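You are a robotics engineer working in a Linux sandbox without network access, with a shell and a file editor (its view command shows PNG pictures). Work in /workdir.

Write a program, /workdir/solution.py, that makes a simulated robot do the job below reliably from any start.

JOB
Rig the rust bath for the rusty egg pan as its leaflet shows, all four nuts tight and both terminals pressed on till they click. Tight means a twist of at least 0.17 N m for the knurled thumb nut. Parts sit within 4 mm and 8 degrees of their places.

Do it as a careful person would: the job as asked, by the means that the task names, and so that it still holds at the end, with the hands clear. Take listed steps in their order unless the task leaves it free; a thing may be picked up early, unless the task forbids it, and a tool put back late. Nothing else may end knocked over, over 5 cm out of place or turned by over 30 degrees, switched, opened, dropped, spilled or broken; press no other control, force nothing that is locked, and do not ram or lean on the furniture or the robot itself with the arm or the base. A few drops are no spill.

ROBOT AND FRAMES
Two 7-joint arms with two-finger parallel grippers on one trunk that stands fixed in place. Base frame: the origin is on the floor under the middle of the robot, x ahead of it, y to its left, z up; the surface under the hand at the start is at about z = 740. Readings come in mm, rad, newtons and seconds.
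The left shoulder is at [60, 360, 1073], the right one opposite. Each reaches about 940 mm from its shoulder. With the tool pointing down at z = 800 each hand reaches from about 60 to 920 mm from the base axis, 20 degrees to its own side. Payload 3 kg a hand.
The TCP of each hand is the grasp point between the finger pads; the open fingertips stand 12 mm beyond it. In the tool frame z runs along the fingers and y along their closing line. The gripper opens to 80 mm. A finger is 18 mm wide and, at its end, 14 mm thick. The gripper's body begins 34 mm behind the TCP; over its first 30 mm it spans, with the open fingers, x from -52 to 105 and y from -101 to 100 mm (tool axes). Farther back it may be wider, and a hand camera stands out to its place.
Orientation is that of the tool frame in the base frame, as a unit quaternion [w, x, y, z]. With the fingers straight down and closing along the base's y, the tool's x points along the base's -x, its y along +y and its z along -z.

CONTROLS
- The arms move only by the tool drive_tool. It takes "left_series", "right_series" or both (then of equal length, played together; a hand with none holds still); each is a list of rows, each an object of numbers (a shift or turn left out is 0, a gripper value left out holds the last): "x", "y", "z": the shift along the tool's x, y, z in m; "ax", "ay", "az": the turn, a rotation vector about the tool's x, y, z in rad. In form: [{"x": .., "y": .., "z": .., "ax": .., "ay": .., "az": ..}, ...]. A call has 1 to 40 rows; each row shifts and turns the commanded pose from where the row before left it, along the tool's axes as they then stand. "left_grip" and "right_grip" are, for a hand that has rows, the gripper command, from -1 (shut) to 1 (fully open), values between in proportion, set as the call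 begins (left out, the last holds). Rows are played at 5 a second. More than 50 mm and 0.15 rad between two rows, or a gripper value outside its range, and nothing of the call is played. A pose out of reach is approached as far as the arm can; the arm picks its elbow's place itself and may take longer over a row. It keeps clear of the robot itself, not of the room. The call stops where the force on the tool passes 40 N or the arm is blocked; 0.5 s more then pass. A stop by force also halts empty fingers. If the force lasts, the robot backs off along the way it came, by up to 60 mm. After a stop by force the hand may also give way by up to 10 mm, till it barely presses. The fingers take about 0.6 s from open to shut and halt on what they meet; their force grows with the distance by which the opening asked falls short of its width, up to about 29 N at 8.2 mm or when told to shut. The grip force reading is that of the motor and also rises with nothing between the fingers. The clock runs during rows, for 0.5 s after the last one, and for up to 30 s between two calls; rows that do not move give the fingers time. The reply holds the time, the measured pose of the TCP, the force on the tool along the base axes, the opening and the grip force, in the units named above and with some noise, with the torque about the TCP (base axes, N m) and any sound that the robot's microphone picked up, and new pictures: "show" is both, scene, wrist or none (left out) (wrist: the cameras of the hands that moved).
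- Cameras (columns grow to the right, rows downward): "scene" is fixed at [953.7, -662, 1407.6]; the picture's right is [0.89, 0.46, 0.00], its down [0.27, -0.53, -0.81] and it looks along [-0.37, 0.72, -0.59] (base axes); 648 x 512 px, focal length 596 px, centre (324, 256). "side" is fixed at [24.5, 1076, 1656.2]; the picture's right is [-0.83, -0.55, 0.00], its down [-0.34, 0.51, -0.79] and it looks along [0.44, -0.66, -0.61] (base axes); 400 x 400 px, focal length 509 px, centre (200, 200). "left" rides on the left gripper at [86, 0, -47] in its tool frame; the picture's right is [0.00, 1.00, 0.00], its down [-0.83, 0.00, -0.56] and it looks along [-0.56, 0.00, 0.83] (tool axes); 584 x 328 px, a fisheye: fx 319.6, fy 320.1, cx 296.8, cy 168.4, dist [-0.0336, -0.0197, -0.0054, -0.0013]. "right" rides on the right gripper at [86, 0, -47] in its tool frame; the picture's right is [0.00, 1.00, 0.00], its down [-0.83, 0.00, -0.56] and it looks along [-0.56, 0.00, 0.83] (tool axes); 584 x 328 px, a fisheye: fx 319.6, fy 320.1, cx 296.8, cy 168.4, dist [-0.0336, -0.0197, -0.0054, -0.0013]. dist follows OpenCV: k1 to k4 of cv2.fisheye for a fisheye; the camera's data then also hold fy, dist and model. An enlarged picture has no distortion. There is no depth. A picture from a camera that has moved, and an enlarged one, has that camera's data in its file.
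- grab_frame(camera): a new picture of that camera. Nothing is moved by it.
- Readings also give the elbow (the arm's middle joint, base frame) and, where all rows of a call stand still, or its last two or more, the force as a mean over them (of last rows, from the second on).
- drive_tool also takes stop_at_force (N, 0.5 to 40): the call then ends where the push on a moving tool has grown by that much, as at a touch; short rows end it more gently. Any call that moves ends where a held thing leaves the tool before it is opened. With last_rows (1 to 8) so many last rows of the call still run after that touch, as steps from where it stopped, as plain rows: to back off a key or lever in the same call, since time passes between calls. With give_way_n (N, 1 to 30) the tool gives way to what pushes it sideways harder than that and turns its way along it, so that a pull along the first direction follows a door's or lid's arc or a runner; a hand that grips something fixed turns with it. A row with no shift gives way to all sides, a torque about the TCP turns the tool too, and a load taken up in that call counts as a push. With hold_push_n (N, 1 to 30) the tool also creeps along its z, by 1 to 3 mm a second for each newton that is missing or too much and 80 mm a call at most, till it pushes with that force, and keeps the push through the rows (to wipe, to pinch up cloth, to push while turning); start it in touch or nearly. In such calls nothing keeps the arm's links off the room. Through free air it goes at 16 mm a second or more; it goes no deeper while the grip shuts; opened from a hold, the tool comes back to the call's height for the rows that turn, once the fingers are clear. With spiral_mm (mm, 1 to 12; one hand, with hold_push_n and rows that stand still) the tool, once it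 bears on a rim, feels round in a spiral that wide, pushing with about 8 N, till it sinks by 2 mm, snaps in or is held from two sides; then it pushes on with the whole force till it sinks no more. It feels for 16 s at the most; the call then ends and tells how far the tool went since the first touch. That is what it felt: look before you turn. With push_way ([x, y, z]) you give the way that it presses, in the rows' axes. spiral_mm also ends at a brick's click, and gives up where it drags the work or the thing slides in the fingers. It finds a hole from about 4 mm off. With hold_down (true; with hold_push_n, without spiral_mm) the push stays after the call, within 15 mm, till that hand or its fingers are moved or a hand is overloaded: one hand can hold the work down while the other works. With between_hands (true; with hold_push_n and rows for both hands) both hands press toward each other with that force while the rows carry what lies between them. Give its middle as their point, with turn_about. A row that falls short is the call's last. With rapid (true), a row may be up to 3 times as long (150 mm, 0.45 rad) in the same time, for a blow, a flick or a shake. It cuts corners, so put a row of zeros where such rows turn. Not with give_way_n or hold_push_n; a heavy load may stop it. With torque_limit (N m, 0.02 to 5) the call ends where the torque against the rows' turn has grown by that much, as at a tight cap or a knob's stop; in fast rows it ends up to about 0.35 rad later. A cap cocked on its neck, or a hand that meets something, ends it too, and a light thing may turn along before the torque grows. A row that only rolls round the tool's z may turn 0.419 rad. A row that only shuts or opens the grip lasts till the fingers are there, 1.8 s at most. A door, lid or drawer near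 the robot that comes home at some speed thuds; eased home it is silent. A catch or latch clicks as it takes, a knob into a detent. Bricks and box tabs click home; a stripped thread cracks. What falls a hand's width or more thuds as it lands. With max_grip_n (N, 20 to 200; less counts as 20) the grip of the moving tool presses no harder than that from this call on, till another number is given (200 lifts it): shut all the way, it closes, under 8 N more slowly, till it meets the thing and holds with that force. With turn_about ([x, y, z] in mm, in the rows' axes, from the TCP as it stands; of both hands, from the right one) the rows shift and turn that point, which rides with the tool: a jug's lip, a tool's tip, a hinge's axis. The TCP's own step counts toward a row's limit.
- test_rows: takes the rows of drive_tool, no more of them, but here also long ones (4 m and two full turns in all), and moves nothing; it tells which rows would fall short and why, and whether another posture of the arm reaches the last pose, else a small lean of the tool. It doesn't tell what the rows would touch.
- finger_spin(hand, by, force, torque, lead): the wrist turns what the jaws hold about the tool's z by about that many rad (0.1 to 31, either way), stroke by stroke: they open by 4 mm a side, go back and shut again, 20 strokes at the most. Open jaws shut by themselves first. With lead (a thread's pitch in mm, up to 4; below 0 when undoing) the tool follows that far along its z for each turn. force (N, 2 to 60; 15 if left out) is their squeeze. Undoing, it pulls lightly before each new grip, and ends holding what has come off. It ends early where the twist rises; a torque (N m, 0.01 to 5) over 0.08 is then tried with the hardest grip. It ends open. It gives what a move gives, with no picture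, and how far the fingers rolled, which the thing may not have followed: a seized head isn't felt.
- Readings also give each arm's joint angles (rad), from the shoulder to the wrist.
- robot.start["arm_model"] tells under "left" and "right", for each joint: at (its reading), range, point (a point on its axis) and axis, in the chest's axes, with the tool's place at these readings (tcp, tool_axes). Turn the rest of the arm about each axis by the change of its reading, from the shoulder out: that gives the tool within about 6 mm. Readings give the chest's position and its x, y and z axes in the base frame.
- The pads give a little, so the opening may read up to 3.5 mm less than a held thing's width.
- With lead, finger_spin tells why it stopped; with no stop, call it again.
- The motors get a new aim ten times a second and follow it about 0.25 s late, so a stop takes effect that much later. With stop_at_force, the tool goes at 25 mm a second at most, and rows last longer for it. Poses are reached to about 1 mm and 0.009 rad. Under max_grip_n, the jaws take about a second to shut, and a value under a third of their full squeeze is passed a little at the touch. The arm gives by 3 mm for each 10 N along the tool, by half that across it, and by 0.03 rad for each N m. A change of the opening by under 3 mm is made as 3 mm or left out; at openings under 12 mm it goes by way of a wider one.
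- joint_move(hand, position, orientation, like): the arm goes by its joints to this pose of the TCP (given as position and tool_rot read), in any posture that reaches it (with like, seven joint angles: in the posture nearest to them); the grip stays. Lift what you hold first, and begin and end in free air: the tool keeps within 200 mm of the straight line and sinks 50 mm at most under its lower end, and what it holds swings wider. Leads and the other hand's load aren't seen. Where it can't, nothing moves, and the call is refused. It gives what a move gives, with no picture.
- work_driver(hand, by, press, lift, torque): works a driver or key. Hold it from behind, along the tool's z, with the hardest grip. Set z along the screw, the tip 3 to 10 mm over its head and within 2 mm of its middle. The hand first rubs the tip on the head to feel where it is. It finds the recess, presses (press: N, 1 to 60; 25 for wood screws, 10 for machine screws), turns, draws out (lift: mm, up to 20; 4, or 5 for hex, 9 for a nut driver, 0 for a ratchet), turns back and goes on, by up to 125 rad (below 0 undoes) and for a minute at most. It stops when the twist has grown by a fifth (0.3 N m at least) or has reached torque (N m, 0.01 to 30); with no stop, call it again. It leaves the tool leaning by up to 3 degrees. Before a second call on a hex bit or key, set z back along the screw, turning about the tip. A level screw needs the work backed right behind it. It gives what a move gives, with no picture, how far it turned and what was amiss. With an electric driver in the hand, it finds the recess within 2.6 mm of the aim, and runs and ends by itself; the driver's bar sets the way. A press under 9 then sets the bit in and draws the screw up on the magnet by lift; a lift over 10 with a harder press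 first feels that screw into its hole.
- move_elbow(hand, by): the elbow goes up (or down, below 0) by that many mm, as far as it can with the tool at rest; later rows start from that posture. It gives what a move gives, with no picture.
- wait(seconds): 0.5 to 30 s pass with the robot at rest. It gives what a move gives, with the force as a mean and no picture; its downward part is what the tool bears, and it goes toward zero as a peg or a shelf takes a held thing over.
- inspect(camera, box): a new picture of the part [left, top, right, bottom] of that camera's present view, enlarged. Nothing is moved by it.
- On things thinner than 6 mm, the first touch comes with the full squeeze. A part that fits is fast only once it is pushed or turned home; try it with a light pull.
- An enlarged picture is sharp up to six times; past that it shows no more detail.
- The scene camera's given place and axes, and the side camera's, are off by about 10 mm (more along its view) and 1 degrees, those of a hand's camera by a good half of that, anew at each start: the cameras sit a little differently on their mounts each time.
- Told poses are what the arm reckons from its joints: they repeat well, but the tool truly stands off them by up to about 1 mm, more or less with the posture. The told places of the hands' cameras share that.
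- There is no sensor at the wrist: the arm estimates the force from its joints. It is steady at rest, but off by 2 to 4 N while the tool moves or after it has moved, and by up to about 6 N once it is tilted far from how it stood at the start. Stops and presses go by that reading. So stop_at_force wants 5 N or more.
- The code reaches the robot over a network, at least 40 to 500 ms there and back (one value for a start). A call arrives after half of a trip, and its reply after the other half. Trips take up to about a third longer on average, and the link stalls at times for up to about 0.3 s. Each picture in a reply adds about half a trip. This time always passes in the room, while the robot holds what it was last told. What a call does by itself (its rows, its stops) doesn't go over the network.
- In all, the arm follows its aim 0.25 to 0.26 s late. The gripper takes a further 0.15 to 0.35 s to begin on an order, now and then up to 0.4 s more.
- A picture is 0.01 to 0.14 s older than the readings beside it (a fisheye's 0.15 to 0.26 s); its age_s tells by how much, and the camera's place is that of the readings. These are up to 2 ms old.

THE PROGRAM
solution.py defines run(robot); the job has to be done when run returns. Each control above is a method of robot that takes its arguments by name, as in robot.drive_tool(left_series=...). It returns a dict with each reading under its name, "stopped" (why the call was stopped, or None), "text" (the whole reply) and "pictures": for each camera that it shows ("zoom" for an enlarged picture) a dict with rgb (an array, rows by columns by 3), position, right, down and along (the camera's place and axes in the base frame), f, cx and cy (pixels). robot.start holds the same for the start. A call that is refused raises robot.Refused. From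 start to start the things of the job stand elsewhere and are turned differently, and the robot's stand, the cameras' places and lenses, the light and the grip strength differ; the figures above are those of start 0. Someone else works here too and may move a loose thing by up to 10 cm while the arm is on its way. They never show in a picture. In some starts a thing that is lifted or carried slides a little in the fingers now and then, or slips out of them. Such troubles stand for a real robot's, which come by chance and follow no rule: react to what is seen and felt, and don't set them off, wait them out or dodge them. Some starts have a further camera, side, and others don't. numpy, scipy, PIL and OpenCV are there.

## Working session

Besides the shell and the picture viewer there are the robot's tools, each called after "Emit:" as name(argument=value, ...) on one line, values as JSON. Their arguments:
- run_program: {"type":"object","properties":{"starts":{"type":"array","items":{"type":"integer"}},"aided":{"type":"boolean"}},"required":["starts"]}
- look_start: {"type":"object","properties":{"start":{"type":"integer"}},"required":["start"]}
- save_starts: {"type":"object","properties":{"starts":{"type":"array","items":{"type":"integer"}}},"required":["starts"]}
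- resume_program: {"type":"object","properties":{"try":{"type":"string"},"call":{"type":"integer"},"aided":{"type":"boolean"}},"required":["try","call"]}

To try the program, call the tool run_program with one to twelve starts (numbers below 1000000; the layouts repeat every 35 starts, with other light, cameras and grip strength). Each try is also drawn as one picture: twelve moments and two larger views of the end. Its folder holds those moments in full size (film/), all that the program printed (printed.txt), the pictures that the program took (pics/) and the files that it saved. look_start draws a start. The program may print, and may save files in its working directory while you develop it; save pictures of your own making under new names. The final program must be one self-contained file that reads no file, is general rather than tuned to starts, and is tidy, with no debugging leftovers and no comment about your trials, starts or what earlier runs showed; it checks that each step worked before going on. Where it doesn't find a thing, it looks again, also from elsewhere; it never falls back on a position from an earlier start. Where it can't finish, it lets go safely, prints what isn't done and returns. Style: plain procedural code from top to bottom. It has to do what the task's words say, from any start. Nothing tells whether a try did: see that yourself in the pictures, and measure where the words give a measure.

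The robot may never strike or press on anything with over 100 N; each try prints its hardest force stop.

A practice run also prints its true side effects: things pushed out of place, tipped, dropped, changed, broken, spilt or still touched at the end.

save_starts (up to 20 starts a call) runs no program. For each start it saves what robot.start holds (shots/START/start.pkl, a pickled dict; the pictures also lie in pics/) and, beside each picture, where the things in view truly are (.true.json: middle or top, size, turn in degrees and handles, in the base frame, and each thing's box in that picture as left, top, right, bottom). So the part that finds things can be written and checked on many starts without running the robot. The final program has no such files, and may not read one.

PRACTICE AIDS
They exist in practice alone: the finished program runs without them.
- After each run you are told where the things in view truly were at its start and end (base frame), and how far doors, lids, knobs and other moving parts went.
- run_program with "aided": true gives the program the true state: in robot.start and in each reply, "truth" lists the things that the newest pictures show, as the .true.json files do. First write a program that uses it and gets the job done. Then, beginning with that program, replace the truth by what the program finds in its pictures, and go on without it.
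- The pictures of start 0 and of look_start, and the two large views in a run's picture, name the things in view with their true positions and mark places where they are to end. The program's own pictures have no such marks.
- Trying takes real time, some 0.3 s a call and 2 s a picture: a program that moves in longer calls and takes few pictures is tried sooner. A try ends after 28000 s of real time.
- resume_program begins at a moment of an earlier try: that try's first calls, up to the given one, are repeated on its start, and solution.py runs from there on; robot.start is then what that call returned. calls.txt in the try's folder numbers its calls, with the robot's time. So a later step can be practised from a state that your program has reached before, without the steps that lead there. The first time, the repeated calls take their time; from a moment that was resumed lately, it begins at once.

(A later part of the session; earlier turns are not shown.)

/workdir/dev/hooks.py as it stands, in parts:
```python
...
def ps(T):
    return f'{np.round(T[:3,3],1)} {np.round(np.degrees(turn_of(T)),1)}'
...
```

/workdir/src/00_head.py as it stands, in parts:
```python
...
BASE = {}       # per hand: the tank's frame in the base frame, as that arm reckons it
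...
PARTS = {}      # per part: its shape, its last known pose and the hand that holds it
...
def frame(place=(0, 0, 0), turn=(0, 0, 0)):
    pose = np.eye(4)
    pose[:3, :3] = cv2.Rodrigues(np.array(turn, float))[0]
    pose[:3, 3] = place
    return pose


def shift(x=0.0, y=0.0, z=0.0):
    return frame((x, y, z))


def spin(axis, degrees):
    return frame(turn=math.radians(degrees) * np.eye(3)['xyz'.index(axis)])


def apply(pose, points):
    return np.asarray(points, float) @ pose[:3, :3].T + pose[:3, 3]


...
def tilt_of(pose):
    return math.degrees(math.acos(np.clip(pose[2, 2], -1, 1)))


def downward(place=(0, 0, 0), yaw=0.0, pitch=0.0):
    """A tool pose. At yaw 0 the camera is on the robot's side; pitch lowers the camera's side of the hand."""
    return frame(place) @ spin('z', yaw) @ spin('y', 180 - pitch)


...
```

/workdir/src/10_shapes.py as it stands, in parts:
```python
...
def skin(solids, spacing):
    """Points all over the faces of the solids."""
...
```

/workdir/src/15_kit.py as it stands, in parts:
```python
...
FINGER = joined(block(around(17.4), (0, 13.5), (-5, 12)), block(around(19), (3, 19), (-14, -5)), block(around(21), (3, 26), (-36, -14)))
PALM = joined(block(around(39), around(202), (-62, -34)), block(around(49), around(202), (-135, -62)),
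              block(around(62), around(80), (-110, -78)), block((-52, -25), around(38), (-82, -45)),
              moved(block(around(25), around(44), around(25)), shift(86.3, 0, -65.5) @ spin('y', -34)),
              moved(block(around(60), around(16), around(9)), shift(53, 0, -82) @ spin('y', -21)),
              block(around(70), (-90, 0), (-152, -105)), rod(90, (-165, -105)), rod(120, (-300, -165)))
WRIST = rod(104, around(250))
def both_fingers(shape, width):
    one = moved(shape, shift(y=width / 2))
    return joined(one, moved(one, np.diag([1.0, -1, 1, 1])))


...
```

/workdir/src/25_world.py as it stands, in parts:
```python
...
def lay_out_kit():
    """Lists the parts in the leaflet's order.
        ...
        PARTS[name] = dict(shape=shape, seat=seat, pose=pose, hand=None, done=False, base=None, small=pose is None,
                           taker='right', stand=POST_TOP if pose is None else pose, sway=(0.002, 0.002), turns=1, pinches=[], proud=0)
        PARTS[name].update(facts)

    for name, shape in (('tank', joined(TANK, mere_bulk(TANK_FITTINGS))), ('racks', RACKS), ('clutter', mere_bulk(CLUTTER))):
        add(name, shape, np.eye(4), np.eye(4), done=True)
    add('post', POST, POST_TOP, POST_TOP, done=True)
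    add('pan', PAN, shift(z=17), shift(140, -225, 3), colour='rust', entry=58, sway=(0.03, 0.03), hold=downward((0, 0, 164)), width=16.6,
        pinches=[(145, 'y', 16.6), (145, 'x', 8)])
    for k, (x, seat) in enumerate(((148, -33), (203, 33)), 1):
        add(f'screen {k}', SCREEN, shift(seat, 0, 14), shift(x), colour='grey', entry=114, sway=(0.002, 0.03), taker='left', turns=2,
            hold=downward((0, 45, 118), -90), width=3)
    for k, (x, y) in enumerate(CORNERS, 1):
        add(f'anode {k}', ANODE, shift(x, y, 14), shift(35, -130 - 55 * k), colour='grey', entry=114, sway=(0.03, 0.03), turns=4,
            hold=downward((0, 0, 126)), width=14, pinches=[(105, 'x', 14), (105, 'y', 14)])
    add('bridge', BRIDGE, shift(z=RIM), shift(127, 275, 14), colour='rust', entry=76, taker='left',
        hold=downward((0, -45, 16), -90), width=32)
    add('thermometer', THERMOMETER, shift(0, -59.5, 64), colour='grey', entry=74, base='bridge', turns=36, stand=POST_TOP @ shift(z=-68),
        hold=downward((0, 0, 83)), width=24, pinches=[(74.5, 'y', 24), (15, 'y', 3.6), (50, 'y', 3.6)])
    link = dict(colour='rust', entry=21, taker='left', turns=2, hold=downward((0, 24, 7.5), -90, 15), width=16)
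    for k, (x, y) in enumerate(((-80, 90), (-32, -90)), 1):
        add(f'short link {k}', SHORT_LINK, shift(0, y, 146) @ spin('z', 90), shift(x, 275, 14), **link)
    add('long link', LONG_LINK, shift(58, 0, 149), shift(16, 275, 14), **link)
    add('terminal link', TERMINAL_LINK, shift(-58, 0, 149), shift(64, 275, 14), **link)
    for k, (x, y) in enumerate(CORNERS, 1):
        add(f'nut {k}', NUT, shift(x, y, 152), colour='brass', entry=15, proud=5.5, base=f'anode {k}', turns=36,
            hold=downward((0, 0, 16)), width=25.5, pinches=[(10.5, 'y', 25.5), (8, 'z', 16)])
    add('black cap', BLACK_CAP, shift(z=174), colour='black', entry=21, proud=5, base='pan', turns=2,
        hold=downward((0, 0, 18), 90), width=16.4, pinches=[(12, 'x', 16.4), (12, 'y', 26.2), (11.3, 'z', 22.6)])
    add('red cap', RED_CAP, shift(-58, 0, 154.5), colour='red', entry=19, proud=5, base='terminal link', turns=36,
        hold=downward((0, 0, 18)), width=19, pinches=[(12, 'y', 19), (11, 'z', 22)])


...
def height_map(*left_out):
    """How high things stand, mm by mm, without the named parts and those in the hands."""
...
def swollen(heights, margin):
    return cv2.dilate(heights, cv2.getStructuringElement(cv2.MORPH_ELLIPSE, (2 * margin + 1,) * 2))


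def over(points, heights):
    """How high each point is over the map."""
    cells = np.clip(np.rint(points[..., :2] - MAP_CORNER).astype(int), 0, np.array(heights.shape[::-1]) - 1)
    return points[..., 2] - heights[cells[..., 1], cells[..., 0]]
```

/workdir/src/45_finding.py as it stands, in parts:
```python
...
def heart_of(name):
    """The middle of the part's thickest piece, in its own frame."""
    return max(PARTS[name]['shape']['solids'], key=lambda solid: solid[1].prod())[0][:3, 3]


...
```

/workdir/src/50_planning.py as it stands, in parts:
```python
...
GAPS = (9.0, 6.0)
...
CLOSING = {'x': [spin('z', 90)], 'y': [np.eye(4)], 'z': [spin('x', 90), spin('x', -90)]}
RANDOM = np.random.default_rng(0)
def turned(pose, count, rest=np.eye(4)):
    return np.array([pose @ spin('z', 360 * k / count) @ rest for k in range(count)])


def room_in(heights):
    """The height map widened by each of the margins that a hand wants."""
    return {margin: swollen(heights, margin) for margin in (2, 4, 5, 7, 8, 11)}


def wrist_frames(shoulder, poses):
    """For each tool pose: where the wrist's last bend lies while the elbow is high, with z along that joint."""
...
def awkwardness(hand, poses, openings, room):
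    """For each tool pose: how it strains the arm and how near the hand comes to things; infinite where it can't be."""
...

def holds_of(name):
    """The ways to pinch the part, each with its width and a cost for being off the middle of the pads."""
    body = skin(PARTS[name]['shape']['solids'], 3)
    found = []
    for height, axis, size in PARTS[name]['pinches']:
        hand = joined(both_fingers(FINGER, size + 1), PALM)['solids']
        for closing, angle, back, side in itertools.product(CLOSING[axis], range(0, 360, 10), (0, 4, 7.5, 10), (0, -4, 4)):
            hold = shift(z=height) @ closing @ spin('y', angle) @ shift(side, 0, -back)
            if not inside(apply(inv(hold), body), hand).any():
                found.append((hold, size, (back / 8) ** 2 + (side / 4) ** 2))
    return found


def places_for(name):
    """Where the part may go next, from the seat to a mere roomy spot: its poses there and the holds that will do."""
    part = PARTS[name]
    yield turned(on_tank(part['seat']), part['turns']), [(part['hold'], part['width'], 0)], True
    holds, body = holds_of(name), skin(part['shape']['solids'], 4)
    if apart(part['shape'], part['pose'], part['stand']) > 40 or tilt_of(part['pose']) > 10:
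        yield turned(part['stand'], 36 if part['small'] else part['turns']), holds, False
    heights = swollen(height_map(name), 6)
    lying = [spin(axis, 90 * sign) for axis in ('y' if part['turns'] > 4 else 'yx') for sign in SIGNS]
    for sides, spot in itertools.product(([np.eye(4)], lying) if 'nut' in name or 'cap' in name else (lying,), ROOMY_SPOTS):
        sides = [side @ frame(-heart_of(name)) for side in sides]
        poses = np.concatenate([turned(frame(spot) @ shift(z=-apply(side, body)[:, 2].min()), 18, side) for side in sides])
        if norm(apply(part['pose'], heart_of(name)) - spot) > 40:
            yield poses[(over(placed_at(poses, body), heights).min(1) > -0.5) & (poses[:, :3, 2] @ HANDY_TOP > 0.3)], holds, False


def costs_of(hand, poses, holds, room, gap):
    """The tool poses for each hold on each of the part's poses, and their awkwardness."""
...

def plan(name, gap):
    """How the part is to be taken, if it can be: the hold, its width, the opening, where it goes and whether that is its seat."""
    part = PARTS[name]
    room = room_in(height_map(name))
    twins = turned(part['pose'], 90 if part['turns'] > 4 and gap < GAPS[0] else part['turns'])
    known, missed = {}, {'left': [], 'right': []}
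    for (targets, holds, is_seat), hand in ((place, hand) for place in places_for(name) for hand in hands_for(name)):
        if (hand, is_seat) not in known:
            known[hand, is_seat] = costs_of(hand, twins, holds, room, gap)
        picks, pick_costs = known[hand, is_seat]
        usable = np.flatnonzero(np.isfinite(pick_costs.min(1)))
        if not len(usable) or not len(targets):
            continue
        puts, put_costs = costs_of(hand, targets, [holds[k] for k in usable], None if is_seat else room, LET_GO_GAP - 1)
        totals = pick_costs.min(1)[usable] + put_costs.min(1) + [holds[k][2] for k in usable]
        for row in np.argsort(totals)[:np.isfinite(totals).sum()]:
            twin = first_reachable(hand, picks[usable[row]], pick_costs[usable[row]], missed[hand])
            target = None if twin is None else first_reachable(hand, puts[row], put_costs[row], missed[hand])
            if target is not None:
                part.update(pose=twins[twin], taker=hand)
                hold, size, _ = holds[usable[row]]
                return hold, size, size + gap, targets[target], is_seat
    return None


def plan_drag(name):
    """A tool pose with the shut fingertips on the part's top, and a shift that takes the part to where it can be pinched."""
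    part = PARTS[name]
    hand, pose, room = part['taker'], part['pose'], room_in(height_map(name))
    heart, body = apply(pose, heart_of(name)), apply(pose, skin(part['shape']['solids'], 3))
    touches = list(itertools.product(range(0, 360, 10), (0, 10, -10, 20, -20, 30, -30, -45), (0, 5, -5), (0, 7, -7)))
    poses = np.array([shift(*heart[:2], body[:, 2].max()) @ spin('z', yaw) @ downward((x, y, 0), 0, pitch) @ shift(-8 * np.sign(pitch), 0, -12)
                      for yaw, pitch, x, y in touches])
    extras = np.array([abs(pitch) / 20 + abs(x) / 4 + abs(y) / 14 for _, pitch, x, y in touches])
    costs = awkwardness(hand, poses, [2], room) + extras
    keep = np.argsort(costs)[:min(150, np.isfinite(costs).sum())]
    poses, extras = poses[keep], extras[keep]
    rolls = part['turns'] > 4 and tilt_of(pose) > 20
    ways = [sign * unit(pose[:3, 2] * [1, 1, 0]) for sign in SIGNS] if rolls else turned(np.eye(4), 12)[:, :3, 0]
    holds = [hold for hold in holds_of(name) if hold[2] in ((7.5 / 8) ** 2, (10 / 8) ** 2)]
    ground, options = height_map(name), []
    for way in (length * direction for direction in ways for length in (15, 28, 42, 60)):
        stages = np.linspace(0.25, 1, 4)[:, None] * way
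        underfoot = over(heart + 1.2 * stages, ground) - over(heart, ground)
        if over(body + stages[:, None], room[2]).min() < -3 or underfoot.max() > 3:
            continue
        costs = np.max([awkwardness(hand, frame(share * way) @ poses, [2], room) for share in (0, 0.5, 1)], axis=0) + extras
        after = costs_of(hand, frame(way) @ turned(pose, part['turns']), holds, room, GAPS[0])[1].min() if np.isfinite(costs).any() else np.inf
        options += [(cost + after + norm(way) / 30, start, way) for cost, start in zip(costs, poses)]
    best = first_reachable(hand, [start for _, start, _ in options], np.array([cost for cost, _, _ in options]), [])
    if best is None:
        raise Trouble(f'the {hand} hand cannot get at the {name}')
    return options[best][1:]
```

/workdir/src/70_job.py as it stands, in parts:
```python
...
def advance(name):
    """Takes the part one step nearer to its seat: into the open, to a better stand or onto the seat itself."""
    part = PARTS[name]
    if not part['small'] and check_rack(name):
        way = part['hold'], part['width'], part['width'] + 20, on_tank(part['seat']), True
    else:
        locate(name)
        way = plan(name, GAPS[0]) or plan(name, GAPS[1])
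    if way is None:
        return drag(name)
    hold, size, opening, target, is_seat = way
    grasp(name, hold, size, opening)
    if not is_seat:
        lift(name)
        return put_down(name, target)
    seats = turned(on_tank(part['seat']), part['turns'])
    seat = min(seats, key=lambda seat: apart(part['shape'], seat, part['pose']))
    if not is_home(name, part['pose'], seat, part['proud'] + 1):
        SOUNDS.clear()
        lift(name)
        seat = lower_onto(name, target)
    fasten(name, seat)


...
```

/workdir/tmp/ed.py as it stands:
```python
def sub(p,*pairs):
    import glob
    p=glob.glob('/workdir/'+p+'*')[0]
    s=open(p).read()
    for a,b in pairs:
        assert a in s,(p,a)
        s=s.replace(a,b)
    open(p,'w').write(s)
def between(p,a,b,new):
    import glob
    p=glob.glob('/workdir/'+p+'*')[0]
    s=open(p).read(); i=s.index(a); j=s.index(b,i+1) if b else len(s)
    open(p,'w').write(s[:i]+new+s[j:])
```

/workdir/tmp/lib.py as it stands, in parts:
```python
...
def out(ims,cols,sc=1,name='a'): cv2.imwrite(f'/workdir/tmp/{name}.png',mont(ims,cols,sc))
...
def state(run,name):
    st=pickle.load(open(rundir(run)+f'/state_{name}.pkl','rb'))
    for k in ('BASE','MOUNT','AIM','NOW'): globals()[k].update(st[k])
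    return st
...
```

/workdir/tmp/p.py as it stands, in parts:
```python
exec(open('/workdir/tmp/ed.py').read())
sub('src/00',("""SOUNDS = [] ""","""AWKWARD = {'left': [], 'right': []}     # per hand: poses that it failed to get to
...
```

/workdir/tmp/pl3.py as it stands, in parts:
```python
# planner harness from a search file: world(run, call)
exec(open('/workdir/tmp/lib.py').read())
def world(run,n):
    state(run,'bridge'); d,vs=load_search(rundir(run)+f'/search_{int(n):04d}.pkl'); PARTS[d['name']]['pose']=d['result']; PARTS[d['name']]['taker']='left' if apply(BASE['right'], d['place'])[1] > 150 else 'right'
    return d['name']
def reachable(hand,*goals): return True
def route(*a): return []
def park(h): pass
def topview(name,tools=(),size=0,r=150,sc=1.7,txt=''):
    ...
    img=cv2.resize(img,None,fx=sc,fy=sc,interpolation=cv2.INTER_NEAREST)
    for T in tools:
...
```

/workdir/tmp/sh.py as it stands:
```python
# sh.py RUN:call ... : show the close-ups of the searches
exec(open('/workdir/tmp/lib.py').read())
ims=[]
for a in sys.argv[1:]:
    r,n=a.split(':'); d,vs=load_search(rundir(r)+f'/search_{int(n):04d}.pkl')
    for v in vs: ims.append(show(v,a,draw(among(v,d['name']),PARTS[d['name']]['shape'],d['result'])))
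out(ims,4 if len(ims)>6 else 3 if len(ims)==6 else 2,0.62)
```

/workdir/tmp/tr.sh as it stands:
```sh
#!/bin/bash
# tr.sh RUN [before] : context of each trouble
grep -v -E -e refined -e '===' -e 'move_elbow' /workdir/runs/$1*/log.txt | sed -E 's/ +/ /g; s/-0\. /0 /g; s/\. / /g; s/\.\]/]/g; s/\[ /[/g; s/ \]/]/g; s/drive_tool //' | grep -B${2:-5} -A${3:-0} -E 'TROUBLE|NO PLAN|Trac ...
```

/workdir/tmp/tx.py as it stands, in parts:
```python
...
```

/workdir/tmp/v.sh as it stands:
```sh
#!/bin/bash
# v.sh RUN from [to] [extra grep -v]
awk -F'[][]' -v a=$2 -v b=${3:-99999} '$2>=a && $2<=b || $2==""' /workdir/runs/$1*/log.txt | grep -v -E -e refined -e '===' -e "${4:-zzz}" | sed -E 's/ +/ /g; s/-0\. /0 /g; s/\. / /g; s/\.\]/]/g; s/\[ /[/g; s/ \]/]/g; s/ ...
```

View /workdir/tmp/a.png

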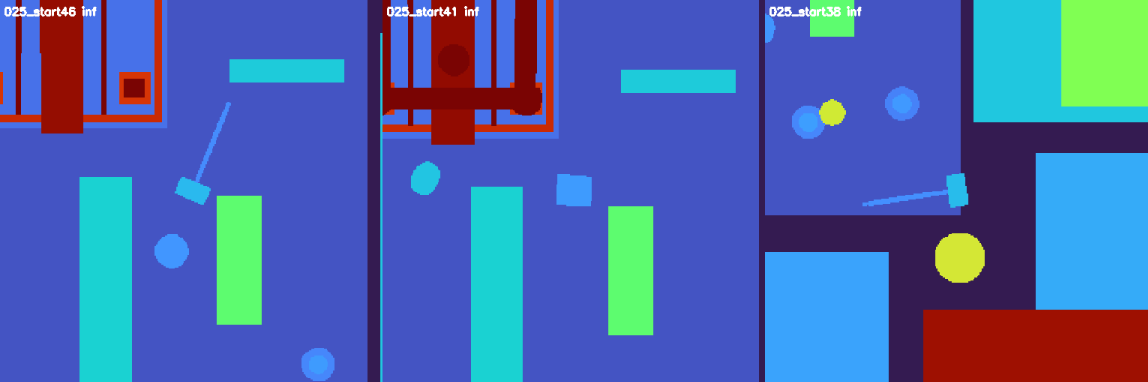

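```bash
cd /workdir && cat > tmp/t1.py <<'E'
exec(open('/workdir/tmp/pl3.py').read())
ims=[]
for r,n in (('025_start46',256),('025_start41',610),('025_start38',242)):
    name=world(r,n); part=PARTS[name]
    if '38' in r: part['pose']=shift(-6,0,11)@part['pose']
    room=room_in(height_map(name)); holds=holds_of(name)
    tw=turned(part['pose'],90 if part['turns']>4 else part['turns'])
    tools,c=costs_of('right',tw,holds,None,6)
    res=[]
    for i,j in zip(*np.nonzero(np.isfinite(c))):
        T=tools[i,j]; size=holds[i][1]
        sh=apply(inv(BASE['right']),(60,-360,1073))
        f=over(apply(T,skin(both_fingers(FINGER,size+6)['solids'],6)),room[2]).min()-1
        if f<0: continue
        p=[over(apply(T,skin([s],13)),room[5]).min()-4 for s in PALM['solids']]
        p2=min(over(apply(T,skin([s],13)),room[2]).min() for s in PALM['solids'])
        w=over(apply(wrist_frames(sh,T[None])[0],skin(WRIST['solids'],25)),room[5]).min()-4
        res.append((min(min(p),w),f,np.round(p),w,p2,T,size))
    res.sort(key=lambda e:-e[0]); print(r,len(res))
    for e in res[:4]: print('  ',np.round(e[0],1),'f',round(e[1],1),e[2],'w',round(e[3]),'p2',round(e[4],1),ps(e[5]),e[6])
    ims.append(topview(name,[res[0][5]],res[0][6]+6))
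out(ims,3,.75)
E
python3 tmp/t1.py
```

```text
025_start46 1020
   -77.0 f 6.5 [-77. -59.  41.  10.  35.  55. -30.  67. 127.] w 35 p2 -71.7 [ 113.7 -148.2   21.4] [-145.4  -97.2    5.1] 3.6
   -77.0 f 6.5 [-77. -59.  41.  60.  50.  55.  66.  67. 127.] w 35 p2 -71.7 [ 113.7 -148.2   21.4] [  98.1 -146.7   -7.7] 3.6
   -78.0 f 4.1 [-78. -62.  33.   6.  31.  52.  -6.  61. 120.] w 38 p2 -70.9 [ 116.5 -145.    21.1] [-139.6  -93.4   11.5] 3.6
   -78.0 f 4.1 [-78. -62.  33.  56.  15.  39.  60.  61. 120.] w 38 p2 -70.9 [ 116.5 -145.    21.1] [  95.2 -142.4  -17.5] 3.6
025_start41 132
   -6.1 f 3.5 [ -6.  21.  35.  -1.  47.  64.  61.  59. 120.] w 39 p2 -2.1 [  97.4 -162.4   17.9] [  -4.4 -169.7   -0.4] 22.6
   -6.1 f 3.5 [ -6.  21.  35.  -1.  47.  64.  61.  59. 120.] w 39 p2 -2.1 [  97.4 -162.4   17.9] [  -4.4 -169.7   -0.4] 22.6
   -6.1 f 3.5 [ -6.  21.  35.  37.  45.  34.   3.  59. 120.] w 39 p2 -2.1 [  97.4 -162.4   17.9] [-179.     4.7   16. ] 22.6
   -6.1 f 3.5 [ -6.  21.  35.  37.  45.  34.   3.  59. 120.] w 39 p2 -2.1 [  97.4 -162.4   17.9] [-179.     4.7   16. ] 22.6
025_start38 1178
   -6.9 f 4.9 [ -7.  22.  59.  29.  -0.  20. 105.  86. 139.] w 104 p2 -2.9 [ 173.9 -407.8   21.1] [-164.5  -10.6  -12.9] 3.6
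   -9.3 f 2.5 [ -9.  20.  56.  26.   2.  19.  63.  84. 137.] w 102 p2 -5.3 [ 174.2 -407.2   18.7] [-164.5  -10.6  -12.9] 3.6
   -10.0 f 5.6 [-10.  21.  52.  68.   9.  40.  63.  78. 126.] w 78 p2 -6.0 [ 179.9 -407.3   22.6] [ -8.5 159.6  21.6] 3.6
   -10.0 f 5.6 [-10.  21.  52.  20.  14.  31.  95.  78. 126.] w 78 p2 -6.0 [ 179.9 -407.3   22.6] [-162.3   -8.6  -27.1] 3.6
```

View /workdir/tmp/a.png

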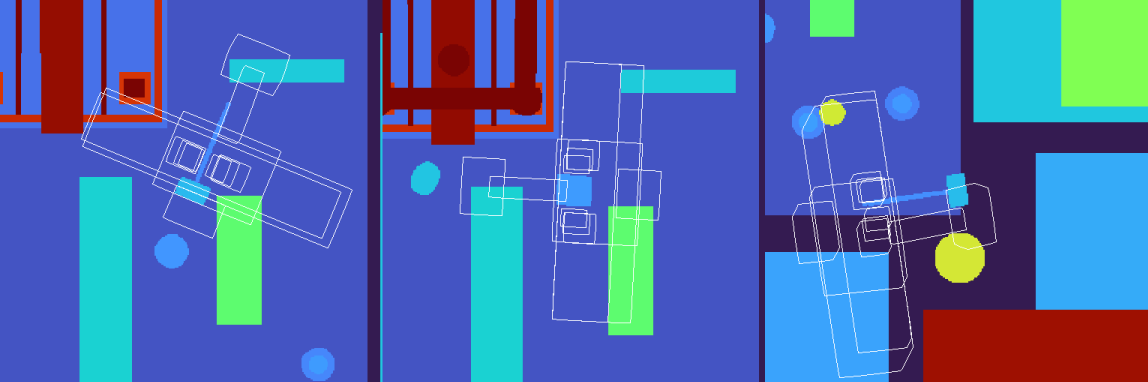

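```bash
cd /workdir && cat > tmp/t1.py <<'E'
exec(open('/workdir/tmp/pl3.py').read())
for r,n in (('025_start46',256),('025_start41',610),('025_start38',242)):
    name=world(r,n); part=PARTS[name]
    if '38' in r: part['pose']=shift(-6,0,11)@part['pose']
    t=time.time()
    try: T,w=plan_drag(name); print(r,ps(T),w,time.time()-t)
    except Trouble as e: print(r,e,time.time()-t)
    hand, pose, room = part['taker'], part['pose'], room_in(height_map(name))
    heart, body = apply(pose, heart_of(name)), apply(pose, skin(part['shape']['solids'], 3))
    touches = list(itertools.product(range(0, 360, 10), (0, 10, -10, 20, -20, 30, -30, -45), (0, 5, -5), (0, 7, -7)))
    poses = np.array([shift(*heart[:2], body[:, 2].max()) @ spin('z', yaw) @ downward((x, y, 0), 0, pitch) @ shift(-8 * np.sign(pitch), 0, -12)
                      for yaw, pitch, x, y in touches])
    costs = awkwardness(hand, poses, [2], room); print(hand,np.isfinite(costs).sum(),[(touches[k],round(costs[k],1)) for k in np.argsort(costs)[:5]])
E
python3 tmp/t1.py; python3 tmp/tx.py 025_start41 599 601 | cut -c1-400
```

```text
025_start46 the right hand cannot get at the thermometer 4.532294511795044
right 199 [((350, -10, 0, -7), np.float64(0.2)), ((150, 0, 5, 7), np.float64(0.3)), ((140, 10, 0, 7), np.float64(0.3)), ((150, 0, 0, 7), np.float64(0.4)), ((150, 0, 0, 0), np.float64(0.4))]
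025_start41 the right hand cannot get at the black cap 5.988898277282715
right 74 [((150, 0, -5, 7), np.float64(0.4)), ((150, 10, -5, 7), np.float64(0.4)), ((160, 10, -5, 0), np.float64(0.4)), ((160, 10, -5, 7), np.float64(0.5)), ((160, 20, 0, 7), np.float64(0.6))]
025_start38 [ 238.  -395.9   36.1] [103.2 147.4  -0. ] [-59.33  -8.95   0.  ] 5.297218322753906
right 357 [((60, -20, 0, -7), np.float64(0.2)), ((50, -20, 5, -7), np.float64(0.2)), ((90, -20, 5, 7), np.float64(0.3)), ((90, -20, -5, -7), np.float64(0.3)), ((90, -20, 0, -7), np.float64(0.3))]
599 move_e {'hand': 'right', 'by': 300} [400.2, 580.2, 1101.2] [565.6, -14.5, 871.4] right hand out of reach, approached as far as the arm can: row 1
600 drive_ {'right_grip': 1.0} [400.2, 580.2, 1101.2] [565.6, -14.5, 871.4] 
601 drive_ {} [400.2, 580.2, 1101.2] [565.4, -14.4, 911.5] 
```

```bash
cd /workdir && cp -r src tmp/src_c7 && cat > tmp/e.py <<'E'
exec(open('/workdir/tmp/ed.py').read())
between('src/50','def holds_of(name):','def places_for',
'''def holds_of(name, tight):
    """The ways to pinch the part, each with its width and a cost for being off the middle of the part or the pads.

    For a tight place they are many more, scattered over the faces that can be pinched.
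    """
    part = PARTS[name]
    body, found = skin(part['shape']['solids'], 3), []
    for height, axis, size, along, across in part['pinches']:
        choices = [(closing, 0, 0, angle, back, side) for closing, angle, back, side in
                   itertools.product(CLOSING[axis], range(0, 360, 10), (0, 4, 7.5, 10), (0, -4, 4))]
        for k in range(2500 * tight):
            spot = np.clip(RANDOM.uniform(-1.4, 1.4, 4), -1, 1) * [across, along, 5, 5]
            choices.append((CLOSING[axis][k % len(CLOSING[axis])], *spot[:2], RANDOM.uniform(0, 360), 5 + spot[2], spot[3]))
        for closing, x, z, angle, back, side in choices:
            hold = shift(z=height) @ closing @ frame((x, 0, z), (0, math.radians(angle), 0)) @ shift(side, 0, -back)
            aside, between, ahead = np.abs(apply(inv(hold), body) + [0, 0, 200]).T
            if ahead.min() > 167 and not ((between > size / 2 + 0.5) & (aside < 10.5) & (ahead < 213)).any():
                found.append((hold, size, (back / 8) ** 2 + (side / 4) ** 2 + (x / (across + 1)) ** 2 + (z / (along + 1)) ** 2))
    return found


''')
sub('src/50',('def places_for(name):','def places_for(name, tight):'),('holds, body = holds_of(name),','holds, body = holds_of(name, tight),'),
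 ('def plan(name, gap):','def plan(name, tight):'),
 ("    twins = turned(part['pose'], 90 if part['turns'] > 4 and gap < GAPS[0] else part['turns'])","    twins, gap = turned(part['pose'], part['turns']), GAPS[tight]"),
 ('for place in places_for(name) for','for place in places_for(name, tight) for'),
 ("holds = [hold for hold in holds_of(name) if","holds = [hold for hold in holds_of(name, False) if"))
sub('src/70',('plan(name, GAPS[0]) or plan(name, GAPS[1])','plan(name, False) or plan(name, True)'))
sub('src/25',("pinches=[(145, 'y', 16.6), (145, 'x', 8)]","pinches=[(135, 'y', 16.6, 20, 0), (135, 'x', 8, 20, 0)]"),
 ("pinches=[(105, 'x', 14), (105, 'y', 14)]","pinches=[(105, 'x', 14, 20, 2), (105, 'y', 14, 20, 2)]"),
 ("pinches=[(74.5, 'y', 24), (15, 'y', 3.6), (50, 'y', 3.6)])","\n        pinches=[(74.5, 'y', 24, 4, 0), (74.5, 'z', 13, 7, 7), (15, 'y', 3.6, 8, 0), (42, 'y', 3.6, 18, 0)])"),
 ("width=24, \n","width=24,\n"),
 ("pinches=[(10.5, 'y', 25.5), (8, 'z', 16)]","pinches=[(10.5, 'y', 25.5, 3, 0), (8, 'z', 16, 3.5, 3.5)]"),
 ("pinches=[(12, 'x', 16.4), (12, 'y', 26.2), (11.3, 'z', 22.6)])","\n        pinches=[(12, 'x', 16.4, 7, 9), (12, 'y', 26.2, 7, 5), (11.3, 'z', 22.6, 5, 9)])"),
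 ("width=16.4, \n","width=16.4,\n"),
 ("pinches=[(12, 'y', 19), (11, 'z', 22)]","pinches=[(11, 'y', 19, 6, 0), (11, 'z', 22, 3.5, 3.5)]"))
E
python3 tmp/e.py; cat > tmp/t1.py <<'E'
exec(open('/workdir/tmp/pl3.py').read())
ims=[]
for r,n in (('025_start46',256),('025_start41',610),('025_start38',242)):
    name=world(r,n); part=PARTS[name]
    if '38' in r: part['pose']=shift(-6,0,11)@part['pose']
    for tight in (False,True):
        t=time.time(); w=plan(name,tight); print(r,tight,round(time.time()-t,1), w and (w[1],ps(part['pose']@w[0]),round(180-tilt_of(part['pose']@w[0])),w[3][:3,3],ps(w[0])))
        if w: ims.append(topview(name,[part['pose']@w[0]],w[2])); break
out(ims,3,.75)
E
python3 tmp/t1.py
```

```text
025_start46 False 0.7 None
025_start46 True 4.6 (13, '[ 104.2 -170.8   27.2] [-174.9   34.7   10.8]', 7, array([ -62.94, -156.63,   11.88]), '[15.2  4.6 74.5] [ 74.9 -59.6 -59.6]')
025_start41 False 0.4 None
025_start41 True 1.5 (22.6, '[  97.8 -162.4   27. ] [-178.9    4.7   17. ]', 11, array([ -55.65, -220.21,    8.2 ]), '[18.9  2.1 11.3] [-63.9 -77.   77. ]')
025_start38 False 0.4 None
025_start38 True 3.3 (13, '[ 237.4 -392.    26.6] [ 128.4 -110.5   16.8]', 15, array([ -12.75, -165.48,   11.88]), '[13.5 -6.4 74.5] [-79.3 -50.6  50.6]')
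```

```bash
cd /workdir && sed -i "s/(11.3, 'z', 22.6, 5, 9)/(11.3, 'z', 22.6, 9, 5)/" src/25_world.py && python3 tmp/t1.py; cat > tmp/mc.py <<'E'
# Monte-Carlo of the planner over the board: mc.py name count seed
exec(open('/workdir/tmp/pl3.py').read())
name=sys.argv[1]; rng=np.random.default_rng(int(sys.argv[3])); state('025_start46','bridge'); rows=[]
B0={h:BASE[h].copy() for h in BASE}
while len(rows)<int(sys.argv[2]):
    lay_out_kit()
    for n,p in PARTS.items():
        if n==name: break
        if not p['done']: p.update(done=True,pose=p['seat'])
    org=rng.uniform((360,5),(560,205))
    for h in BASE: BASE[h]=shift(org[0],org[1],752)
    part=PARTS[name]; side={'thermometer':spin('x',90),'black cap':spin('y',90)}.get(name,np.eye(4) if rng.random()<.7 else spin('x',90))
    body=skin(part['shape']['solids'],3); c=rng.uniform((-115,-415),(235,160))
    T=spin('z',rng.uniform(0,360))@side@frame(-heart_of(name)); T=shift(*c,-apply(T,body)[:,2].min())@T
    H=swollen(height_map(name),int(sys.argv[4]) if len(sys.argv)>4 else 8)
    if over(apply(T,body)*[1,1,0],H).min()<-1 or abs(c[0])<85 and abs(c[1])<125: continue
    part['pose']=T; part['taker']='left' if org[1]+c[1]>150 else 'right'
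    t=time.time(); r='easy' if plan(name,False) else 'tight' if plan(name,True) else None
    if r is None:
        try: plan_drag(name); r='drag'
        except Trouble: r='NONE'
    rows.append((r,c,T,org))
    if r in('drag','NONE'): print(r,np.round(c),np.round(T[:3,2],2),np.round(org),flush=True)
import collections; print(name,collections.Counter(r[0] for r in rows))
pickle.dump(rows,open(f'/workdir/tmp/mc_{name[:3]}.pkl','wb'))
E
(timeout 550 python3 tmp/mc.py 'black cap' 100 1 > tmp/mc1.txt 2>&1 &  timeout 550 python3 tmp/mc.py thermometer 80 1 > tmp/mc2.txt 2>&1; wait); cat tmp/mc1.txt tmp/mc2.txt
```

```text
025_start46 False 0.7 None
025_start46 True 4.6 (13, '[ 104.2 -170.8   27.2] [-174.9   34.7   10.8]', 7, array([ -62.94, -156.63,   11.88]), '[15.2  4.6 74.5] [ 74.9 -59.6 -59.6]')
025_start41 False 0.4 None
025_start41 True 1.7 (22.6, '[ 104.4 -162.8   22.8] [-179.4    4.7   11.2]', 7, array([ -55.65, -220.21,    8.2 ]), '[-14.8  -8.7  11.3] [-72.4  64.2 -64.2]')
025_start38 False 0.5 None
025_start38 True 3.3 (13, '[ 237.3 -391.2   26.4] [ 124.1 -106.7   24.5]', 22, array([   7.07, -182.11,   11.88]), '[15.   0.4 74.5] [-70.4 -67.6  67.6]')
drag [ 160. -305.] [ 0.32 -0.95  0.  ] [390. 169.]
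drag [ 154. -113.] [0.59 0.81 0.  ] [461. 162.]
drag [233. 135.] [0.86 0.5  0.  ] [447.  60.]
drag [118. 118.] [0.96 0.28 0.  ] [502. 179.]
NONE [110.  46.] [-0.81  0.58  0.  ] [524.  52.]
drag [-35. 152.] [ 0.83 -0.57  0.  ] [456. 189.]
drag [ 131. -301.] [-0.93 -0.37  0.  ] [464.  42.]
drag [ 146. -109.] [ 0.99 -0.16  0.  ] [476. 136.]
drag [147.  34.] [0.99 0.11 0.  ] [424.  97.]
black cap Counter({'easy': 80, 'tight': 11, 'drag': 8, 'NONE': 1})
thermometer Counter({'easy': 75, 'tight': 5})
```

```bash
cd /workdir && (timeout 1500 python3 tmp/mc.py 'nut 1' 120 2 > tmp/mc1.txt 2>&1 &) ; tmp/tr.sh 025_start43 14 2 | head -70; cat runs/025_start43/printed.txt | head -30
```

```text
[18] --- advance pan t 36.4
[23] check_rack: pan q=0.65 [139.5 -224.4 3] [0 0.5 0.3] d=[-0.5 0.6 0] [0 0.5 0.3]
[25] grasp: pan q=0.67 [139.7 -224.2 3] [0 0.4 0.3] d=[0.2 0.3 0] [0 0 -0]
[31] gauge: pan q=0.58 [1.3 0.2 79.8] [0.1 -0.2 -0.2] d=[-0.1 -0.1 0.2] [-0.1 -0.1 0.2] [0.1 -0.1 0.1] [0 0 -0] [0.3 -0.2 0.8] [0 0 0.1]
[36] gauge: pan q=0.73 [-1.2 -0.1 16.4] [-0.1 0.6 -0.1] d=[-0.5 0 0.1] [0.1 0.8 0] [0 0 -0.2] [0 0 -0] [0.3 -0.4 0.6] [0 0 0]
[36] let go pan [-1.2 -0.2 16.6] [-0.1 0.6 -0.1] lean 0 w 16.8 F [0.3, -0.8, 4.5]
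[40] fasten: pan q=0.62 [-0.8 0 16.6] [0 0.3 -0.1] d=[-0.8 0 -0.4] [0 0.3 -0.1] [0 -0.1 -0.2] [0 0 -0] [0.2 -0.2 0.7] [0 0 0.1]
[40] --- advance screen 1 t 68.9
[45] check_rack: screen 1 q=0.92 [149.7 -1.2 0] [0 -1.2 0] d=[1.7 -1.2 0] [0 -1.2 0]
[48] grasp: screen 1 q=0.75 [150.1 -1.4 0] [0 -1.4 0] d=[0.5 -0.2 0] [0 -0.2 0]
[51] > stopped in row 4 (left hand): the held thing left the tool; the commanded pose is now the measured one
[51] TROUBLE the screen 1 slipped out of the fingers
[53] --- advance screen 1 t 89.7
[56] check_rack: screen 1 q=0.41 [148.2 0.6 0] [0 -0.7 -0.1] d=[0.2 0.6 0] [0 -0.7 -0.1]
--
[135] gauge: anode 2 q=1.00 [-57.4 90.5 13.5] [0.1 -0.2 -0.5] d=[0.3 0 0] [0 0 -0] [0.2 0.2 0.3] [0 0 -0] [0.3 0.1 0.2] [0 0 0.1]
[135] let go anode 2 [-57.6 90.3 13.1] [0.1 -0.2 -0.4] lean 0 w 14.0 F [0.7, 1.2, 2.9]
[139] fasten: anode 2 q=0.54 [-58.1 89.8 13.3] [0.1 0.2 -0.1] d=[-0.1 -0.2 -0.7] [0.1 0.2 -0.1] [0.2 0 0.2] [0 0 0] [0.5 -0.1 0.2] [0 0 0.1]
[139] --- advance anode 3 t 212.8
[142] check_rack: anode 3 q=0.69 [35.5 -294.8 0] [-0.2 0.3 0.3] d=[0.5 0.2 0] [-0.2 0.3 0.3]
[145] grasp: anode 3 q=0.73 [35.1 -295 0] [-0.2 0.2 0.3] d=[-0.4 -0.2 0] [0 -0.1 0]
[151] gauge: anode 3 q=0.65 [58.4 -90.4 132.9] [-0.1 -0.5 -0.3] d=[1.3 -0.3 -0.2] [0.1 -0.3 0] [0.2 0.1 0.2] [0 0 -0] [0.5 -0.2 0.8] [0 0 0]
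[156] gauge: anode 3 q=0.82 [58.2 -90.1 13.9] [-0.4 0.1 -0.1] d=[-1 0.1 0.4] [0 0.1 0] [-0.1 -0.3 0] [0 0 0] [0.4 -0.1 0.8] [0 0 0]
[156] let go anode 3 [58.3 -89.8 13.9] [-0.4 0.1 -0.1] lean 0 w 14.0 F [-2.0, -1.0, 5.0]
[160] fasten: anode 3 q=0.64 [57.9 -90 13.6] [-0.1 -0.2 0] d=[-0.1 0 -0.4] [-0.1 -0.2 0] [-0.1 -0.6 0.1] [0 0 -0] [0.4 0 0.8] [0 0 0.1]
[160] --- advance anode 4 t 242.3
[163] check_rack: anode 4 q=0.60 [35.4 -348.8 0] [0.2 0.2 -0.2] d=[0.4 1.2 0] [0.2 0.2 -0.2]
[165] grasp: anode 4 q=0.62 [35.4 -349 0] [0.3 0.2 -0.2] d=[0 -0.2 0] [0.1 0 0]
[168] > stopped in row 5 (right hand): the held thing left the tool; the commanded pose is now the measured one
[168] TROUBLE the anode 4 slipped out of the fingers
[170] --- advance anode 4 t 255.9
[173] check_rack: anode 4 q=0.63 [35.6 -349.7 0] [-0.2 0.4 0.3] d=[0.6 0.3 0] [-0.2 0.4 0.3]
--
[355] let go long link [57.7 -1.2 148.3] [-0.6 0 0] lean 15 w 15.4 F [0.0, -2.1, 2.4]
[359] fasten: long link q=0.59 [57.8 0.6 149.4] [0 -0.1 0.3] d=[-0.2 0.6 0.4] [0 -0.1 0.3] [0.3 0 0.2] [0 0 0.1] [0.2 0 0] [0 0 0.1]
[359] --- advance terminal link t 565.0
[362] check_rack: terminal link q=0.70 [65.3 274.2 13.9] [0 0 0] d=[1.3 -0.8 -0.1] [0 0 0]
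[365] grasp: terminal link q=0.68 [65.3 273.6 13.9] [0 0 -0] d=[0 -0.6 0] [0 0 -0.1]
[371] gauge: terminal link q=0.52 [-58.4 -1.2 174.3] [1.6 -0.1 0.1] d=[-1 -0.5 0.1] [0 1.5 0] [0.2 0 -0.2] [0 0 0.1] [0.1 -0.1 0.1] [0 0 0.1]
[374] > stopped in row 4 (left hand): touch
[376] gauge: terminal link q=0.60 [-58.4 -0.3 149.5] [-0.4 0.1 -0.1] d=[0.4 -0.6 0] [0 -0.1 0] [0.1 -0.1 -0.3] [0 0 -0] [0 0 0] [0 0 0.1]
[376] let go terminal link [-58.5 -0.2 149.7] [-0.4 0.1 -0.1] lean 17 w 15.4 F [0.5, 0.3, 0.9]
[380] fasten: terminal link q=0.54 [-58.3 0.4 149] [-0.3 0.1 0.1] d=[-0.3 0.4 0] [-0.3 0.1 0.1] [0.4 -0.1 -0.2] [0 0 0.1] [0.1 0.1 0] [0 0 0.1]
[380] --- advance nut 1 t 593.8
[389] search: nut 1 cover=0.89 q=0.74 heart=[-44.5 -336.1 10] axis=[0 0 1] from=[-47 -337 5]
[391] PLAN nut 1 right size 25.5 seat pick [-44.5 -336.1 15.5] [-87.6 157.3 0] lean 0 0 0.3s
[394] grasp: nut 1 q=0.06 [-44.4 -336.3 -0.5] [0 0 58.2] d=[0.1 -0.2 0] [0 0 -0]
[394] TROUBLE the nut 1 is no longer where it was
[396] --- advance nut 1 t 618.3
[403] search: nut 1 cover=0.33 q=0.26 heart=[-39.6 -362.1 15.3] axis=[0.01 0.92 -0.39] from=[-45 -336 10]
--
[474] gauge: nut 2 q=0.73 [-58.6 90.5 172.6] [0.4 -0.2 80] d=[0.3 0.1 -0.4] [0 -0.4 0] [0.3 0.1 0] [0 0 0]
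[474] refit: anode 2 q=0.69 [-58.3 89.8 13.3] [0.1 0.1 -0.1] d=[-0.1 0 0] [0 -0.1 0] [0.3 0.1 0] [0 0 0]
[477] > stopped in row 3 (right hand): touch
[478] gauge: nut 2 q=0.78 [-57.9 89.1 158.2] [0.3 -0.6 80] d=[0.3 0.1 0.1] [0 -0.7 0] [0.2 0 0] [0 0 0]
[479] > finger_spin fingers rolled: 17.977 | strokes: 7
[480] > finger_spin fingers rolled: 15.708 | strokes: 6
[481] > finger_spin fingers rolled: 4.451 | strokes: 4 | stopped: the twist at the wrist rose to the torque asked for
[481] let go nut 2 [-58.1 90.5 152.4] [1.8 -1.3 89.5] lean 1 w 37.0 F [0.8, 0.4, 0.5]
[484] fasten: nut 2 q=0.85 [-58.2 89.2 152.4] [0.2 0 80] d=[-0.8 0 0.4] [0.2 -0.2 0] [0.5 0.1 0] [0 0 -0]
[484] --- advance nut 3 t 1084.8
[492] search: nut 3 cover=0.89 q=0.68 heart=[226.5 -183 9.8] axis=[0 0 1] from=[228 -181 5]
[494] PLAN nut 3 right size 25.5 seat pick [226.5 -183 15.3] [-0.1 180 0] lean 0 0 0.3s
[497] grasp: nut 3 q=0.63 [227.5 -183.2 -0.7] [0 0 0.1] d=[1 -0.2 0] [0 0 -0]
[501] > stopped in row 3 (right hand): the held thing left the tool; the commanded pose is now the measured one
[501] TROUBLE the nut 3 slipped out of the fingers
[503] --- advance nut 3 t 1113.7
[510] search: nut 3 cover=0.52 q=0.33 heart=[214.3 -205.9 13.8] axis=[0.88 0.48 0] from=[227 -183 10]
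[517] search: nut 3 cover=0.91 q=0.52 heart=[203.6 -206.5 4.9] axis=[0 0 -1] from=[214 -206 14]
[517] NO PLAN nut 3 9.0
Trying again: the screen 1 slipped out of the fingers.
Trying again: the anode 4 slipped out of the fingers.
Trying again: the nut 1 is no longer where it was.
Trying again: the nut 3 slipped out of the fingers.
Trying again: the nut 3 does not sit fast on its seat.
Trying again: the nut 3 does not sit fast on its seat.
Trying again: the right hand cannot get at the nut 3.
Trying again: the right hand cannot get at the nut 3.
Trying again: the right hand cannot get at the nut 3.
Trying again: the right hand cannot get at the nut 3.
Stopping: the nut 3 could not be fitted.
Not done: nut 3, nut 4, black cap, red cap
```

```bash
cd /workdir && W=200 tmp/v.sh 025_start43 510 720 move_elbow | head -70
```

```text
[510] search: nut 3 cover=0.52 q=0.33 heart=[214.3 -205.9 13.8] axis=[0.88 0.48 0] from=[227 -183 10]
[517] search: nut 3 cover=0.91 q=0.52 heart=[203.6 -206.5 4.9] axis=[0 0 -1] from=[214 -206 14]
[517] NO PLAN nut 3 9.0
[517] NO PLAN nut 3 6.0
[518] DRAG nut 3 [203.6 -206.5 27.4] [-103.2 147.4 0] lean 0 [-0.03 -7.57 0]
[522] > stopped in row 7 (right hand): touch
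[524] --- advance nut 3 t 1163.4
[531] search: nut 3 cover=0.89 q=0.77 heart=[204 -209.7 5.6] axis=[0 0 1] from=[204 -214 5]
[533] PLAN nut 3 right size 25.5 [141 -334 72] pick [204 -209.7 15.6] [-25.8 178.1 0] lean 0 0 3.8s
[536] grasp: nut 3 q=0.59 [204.2 -209.4 -4.9] [0 0 16.5] d=[0.2 0.3 0] [0 0 -0]
[542] regauge: nut 3 q=0.71 [141.4 -334.2 80.4] [0.3 -0.4 59.7] d=[-0.2 0 -0.3] [0 -0.4 0]
[545] let go nut 3 [141.1 -334.4 70.5] [-0.1 0 59.8] lean 0 w 25.1 F [1.0, -0.5, 0.9]
[547] --- advance nut 3 t 1197.6
[554] search: nut 3 cover=0.56 q=0.64 heart=[137.7 -333.2 81.2] axis=[0 0 1] from=[141 -334 81]
[556] PLAN nut 3 right size 25.5 seat pick [137.7 -333.2 86.7] [-82 160.2 0] lean 0 0 0.3s
[558] grasp: nut 3 q=0.31 [137.4 -333.1 70.7] [0 0 54.2] d=[-0.3 0 0] [0 0 0]
[563] gauge: nut 3 q=0.26 [58 -89.5 171.6] [0.4 -0.2 80.1] d=[0 0 -0.1] [0 -0.3 0] [0.1 0.2 0] [0 0 0]
[563] refit: anode 3 q=0.77 [57.9 -90.1 13.6] [0 -0.1 0] d=[0 -0.1 0] [0.1 0 0] [0.1 0.2 0] [0 0 0]
[567] gauge: nut 3 q=0.35 [57.4 -91 154] [-0.5 0.4 80] d=[0.3 0 0.4] [0 0.6 0] [0.2 0.1 0.1] [0 0 0]
[568] > finger_spin fingers rolled: 18.326 | strokes: 7
[569] > finger_spin fingers rolled: 15.708 | strokes: 6
[570] > finger_spin fingers rolled: 15.708 | strokes: 6
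[571] > finger_spin fingers rolled: 15.708 | strokes: 6
[572] > finger_spin fingers rolled: 15.708 | strokes: 6
[573] > finger_spin fingers rolled: 15.708 | strokes: 6
[573] let go nut 3 [56.3 -89.2 157.5] [-1.3 0.7 -72.2] lean 1 w 36.6 F [1.7, 0.1, 0.4]
[576] fasten: nut 3 q=0.37 [57.2 -90.8 152.3] [0 -0.2 80] d=[-0.9 0.7 0.3] [-0.1 -0.1 0] [-0.1 -0.2 -0.2] [0 0 0.1]
[576] TROUBLE the nut 3 does not sit fast on its seat
[578] --- advance nut 3 t 1613.5
[585] search: nut 3 cover=0.55 q=0.68 heart=[56.2 -89.6 157.4] axis=[0 0 1] from=[58 -90 162]
[587] PLAN nut 3 right size 25.5 seat pick [56.2 -89.6 162.9] [-128.9 125.6 0] lean 0 0 0.3s
[589] grasp: nut 3 q=0.60 [56.7 -90.3 146.9] [0 0 91.5] d=[0.5 -0.7 0] [0 0 -0]
[594] gauge: nut 3 q=0.61 [58.4 -89.3 171.9] [0.1 -0.4 80.3] d=[-0.3 0.1 0.2] [0 -0.2 0] [0.2 0.2 0] [0 0 0.1]
[594] refit: anode 3 q=0.75 [57.8 -90.1 13.6] [0 -0.2 0] d=[-0.1 0 0] [0 -0.1 0] [0.2 0.2 0] [0 0 0.1]
[598] gauge: nut 3 q=0.73 [56.9 -90.5 154.4] [-0.1 0.1 79.9] d=[0.4 0 -0.4] [0 0 0] [0.1 0.2 0.2] [0 0 0]
[599] > finger_spin heard: thud | fingers rolled: 2.618 | strokes: 2 | stopped: the grip shut on nothing
[600] > finger_spin fingers rolled: 18.85 | strokes: 7
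[601] > finger_spin fingers rolled: 18.85 | strokes: 7
[602] > finger_spin fingers rolled: 18.85 | strokes: 7
[603] > finger_spin fingers rolled: 18.85 | strokes: 7
[604] > finger_spin fingers rolled: 15.708 | strokes: 6
[604] let go nut 3 [58.4 -90.1 151.3] [-0.1 -0.1 -74.1] lean 0 w 12.0 F [0.4, -0.2, 0.1]
[607] fasten: nut 3 q=0.23 [58.3 -90 152] [0 0.1 80] d=[0.1 -0.3 0] [0 0.1 0] [-0.4 0 -0.1] [0 0 0]
[607] TROUBLE the nut 3 does not sit fast on its seat
[609] --- advance nut 3 t 2003.6
[616] search: nut 3 cover=0.15 q=0.28 heart=[51.7 -93.4 171.2] axis=[-0.2 0.98 0] from=[58 -90 162]
[642] sightings nut 3 [103 -104 5] [4 -333 7] [-25 374 10] [-76 373 11] [-71 398 12]
[642] sightings black cap [197 -404 13]
[642] sightings red cap [71 -435 5]
[649] search: nut 3 cover=0.88 q=0.71 heart=[104.5 -106.5 10.4] axis=[0 0 1] from=[103 -104 5]
[649] NO PLAN nut 3 9.0
[649] NO PLAN nut 3 6.0
[649] TROUBLE the right hand cannot get at the nut 3
[651] --- advance nut 3 t 2102.4
[658] search: nut 3 cover=0.89 q=0.64 heart=[104.2 -106.7 9.7] axis=[0 0 1] from=[105 -107 10]
[658] NO PLAN nut 3 9.0
[658] NO PLAN nut 3 6.0
[658] TROUBLE the right hand cannot get at the nut 3
[660] --- advance nut 3 t 2130.1
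[667] search: nut 3 cover=0.88 q=0.67 heart=[104.6 -106.8 9.9] axis=[0 0 1] from=[104 -107 10]
[667] NO PLAN nut 3 9.0
[667] NO PLAN nut 3 6.0
[667] TROUBLE the right hand cannot get at the nut 3
[669] --- advance nut 3 t 2158.6
[676] search: nut 3 cover=0.89 q=0.67 heart=[104.5 -106.7 10.3] axis=[0 0 1] from=[105 -107 10]
[676] NO PLAN nut 3 9.0
[676] NO PLAN nut 3 6.0
[676] TROUBLE the right hand cannot get at the nut 3
[679] end; cpu 255.1 t 2194.3
```

```bash
cd /workdir && cat tmp/mc1.txt; cat tmp/s3.py; python3 tmp/sh.py 025_start43:517 025_start43:531 025_start43:554 025_start43:585
```

```text
NONE [140. 107.] [0.99 0.13 0.  ] [553.   8.]
drag [ -30. -146.] [0.79 0.61 0.  ] [417. 102.]
exec(open('/workdir/tmp/lib.py').read())
import re
ims=[]
for f in sorted(glob.glob('/workdir/runs/*/search_*.pkl')):
    if len(sys.argv)>1 and not re.search(sys.argv[1],f): continue
    d,vs=load_search(f); name=d['name']
    if len(sys.argv)>2 and sys.argv[2] not in name: continue
    t=time.time(); T,c,q=search_pose(name,vs,d['place']); R=d['result']
    same=norm(apply(T,heart_of(name))-apply(R,heart_of(name)))<1.5 and T[:3,2]@R[:3,2]>0.99
    if not same or 'cap' in name:
        print(f[14:-4],name,'same' if same else 'DIFF',f'c {c:.2f} q {q:.2f} dot {dot_agreement(name,vs,T):.2f}',np.round(apply(T,heart_of(name)),1),np.round(T[:3,2],2),np.round(R[:3,2],2),f'{time.time()-t:.1f}s')
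        if not same: ims+=[show(v,f[-8:-4],draw(v,PARTS[name]['shape'],T))[110:-110,110:-110].copy() for v in vs]
if ims: out(ims,6,.7)
```

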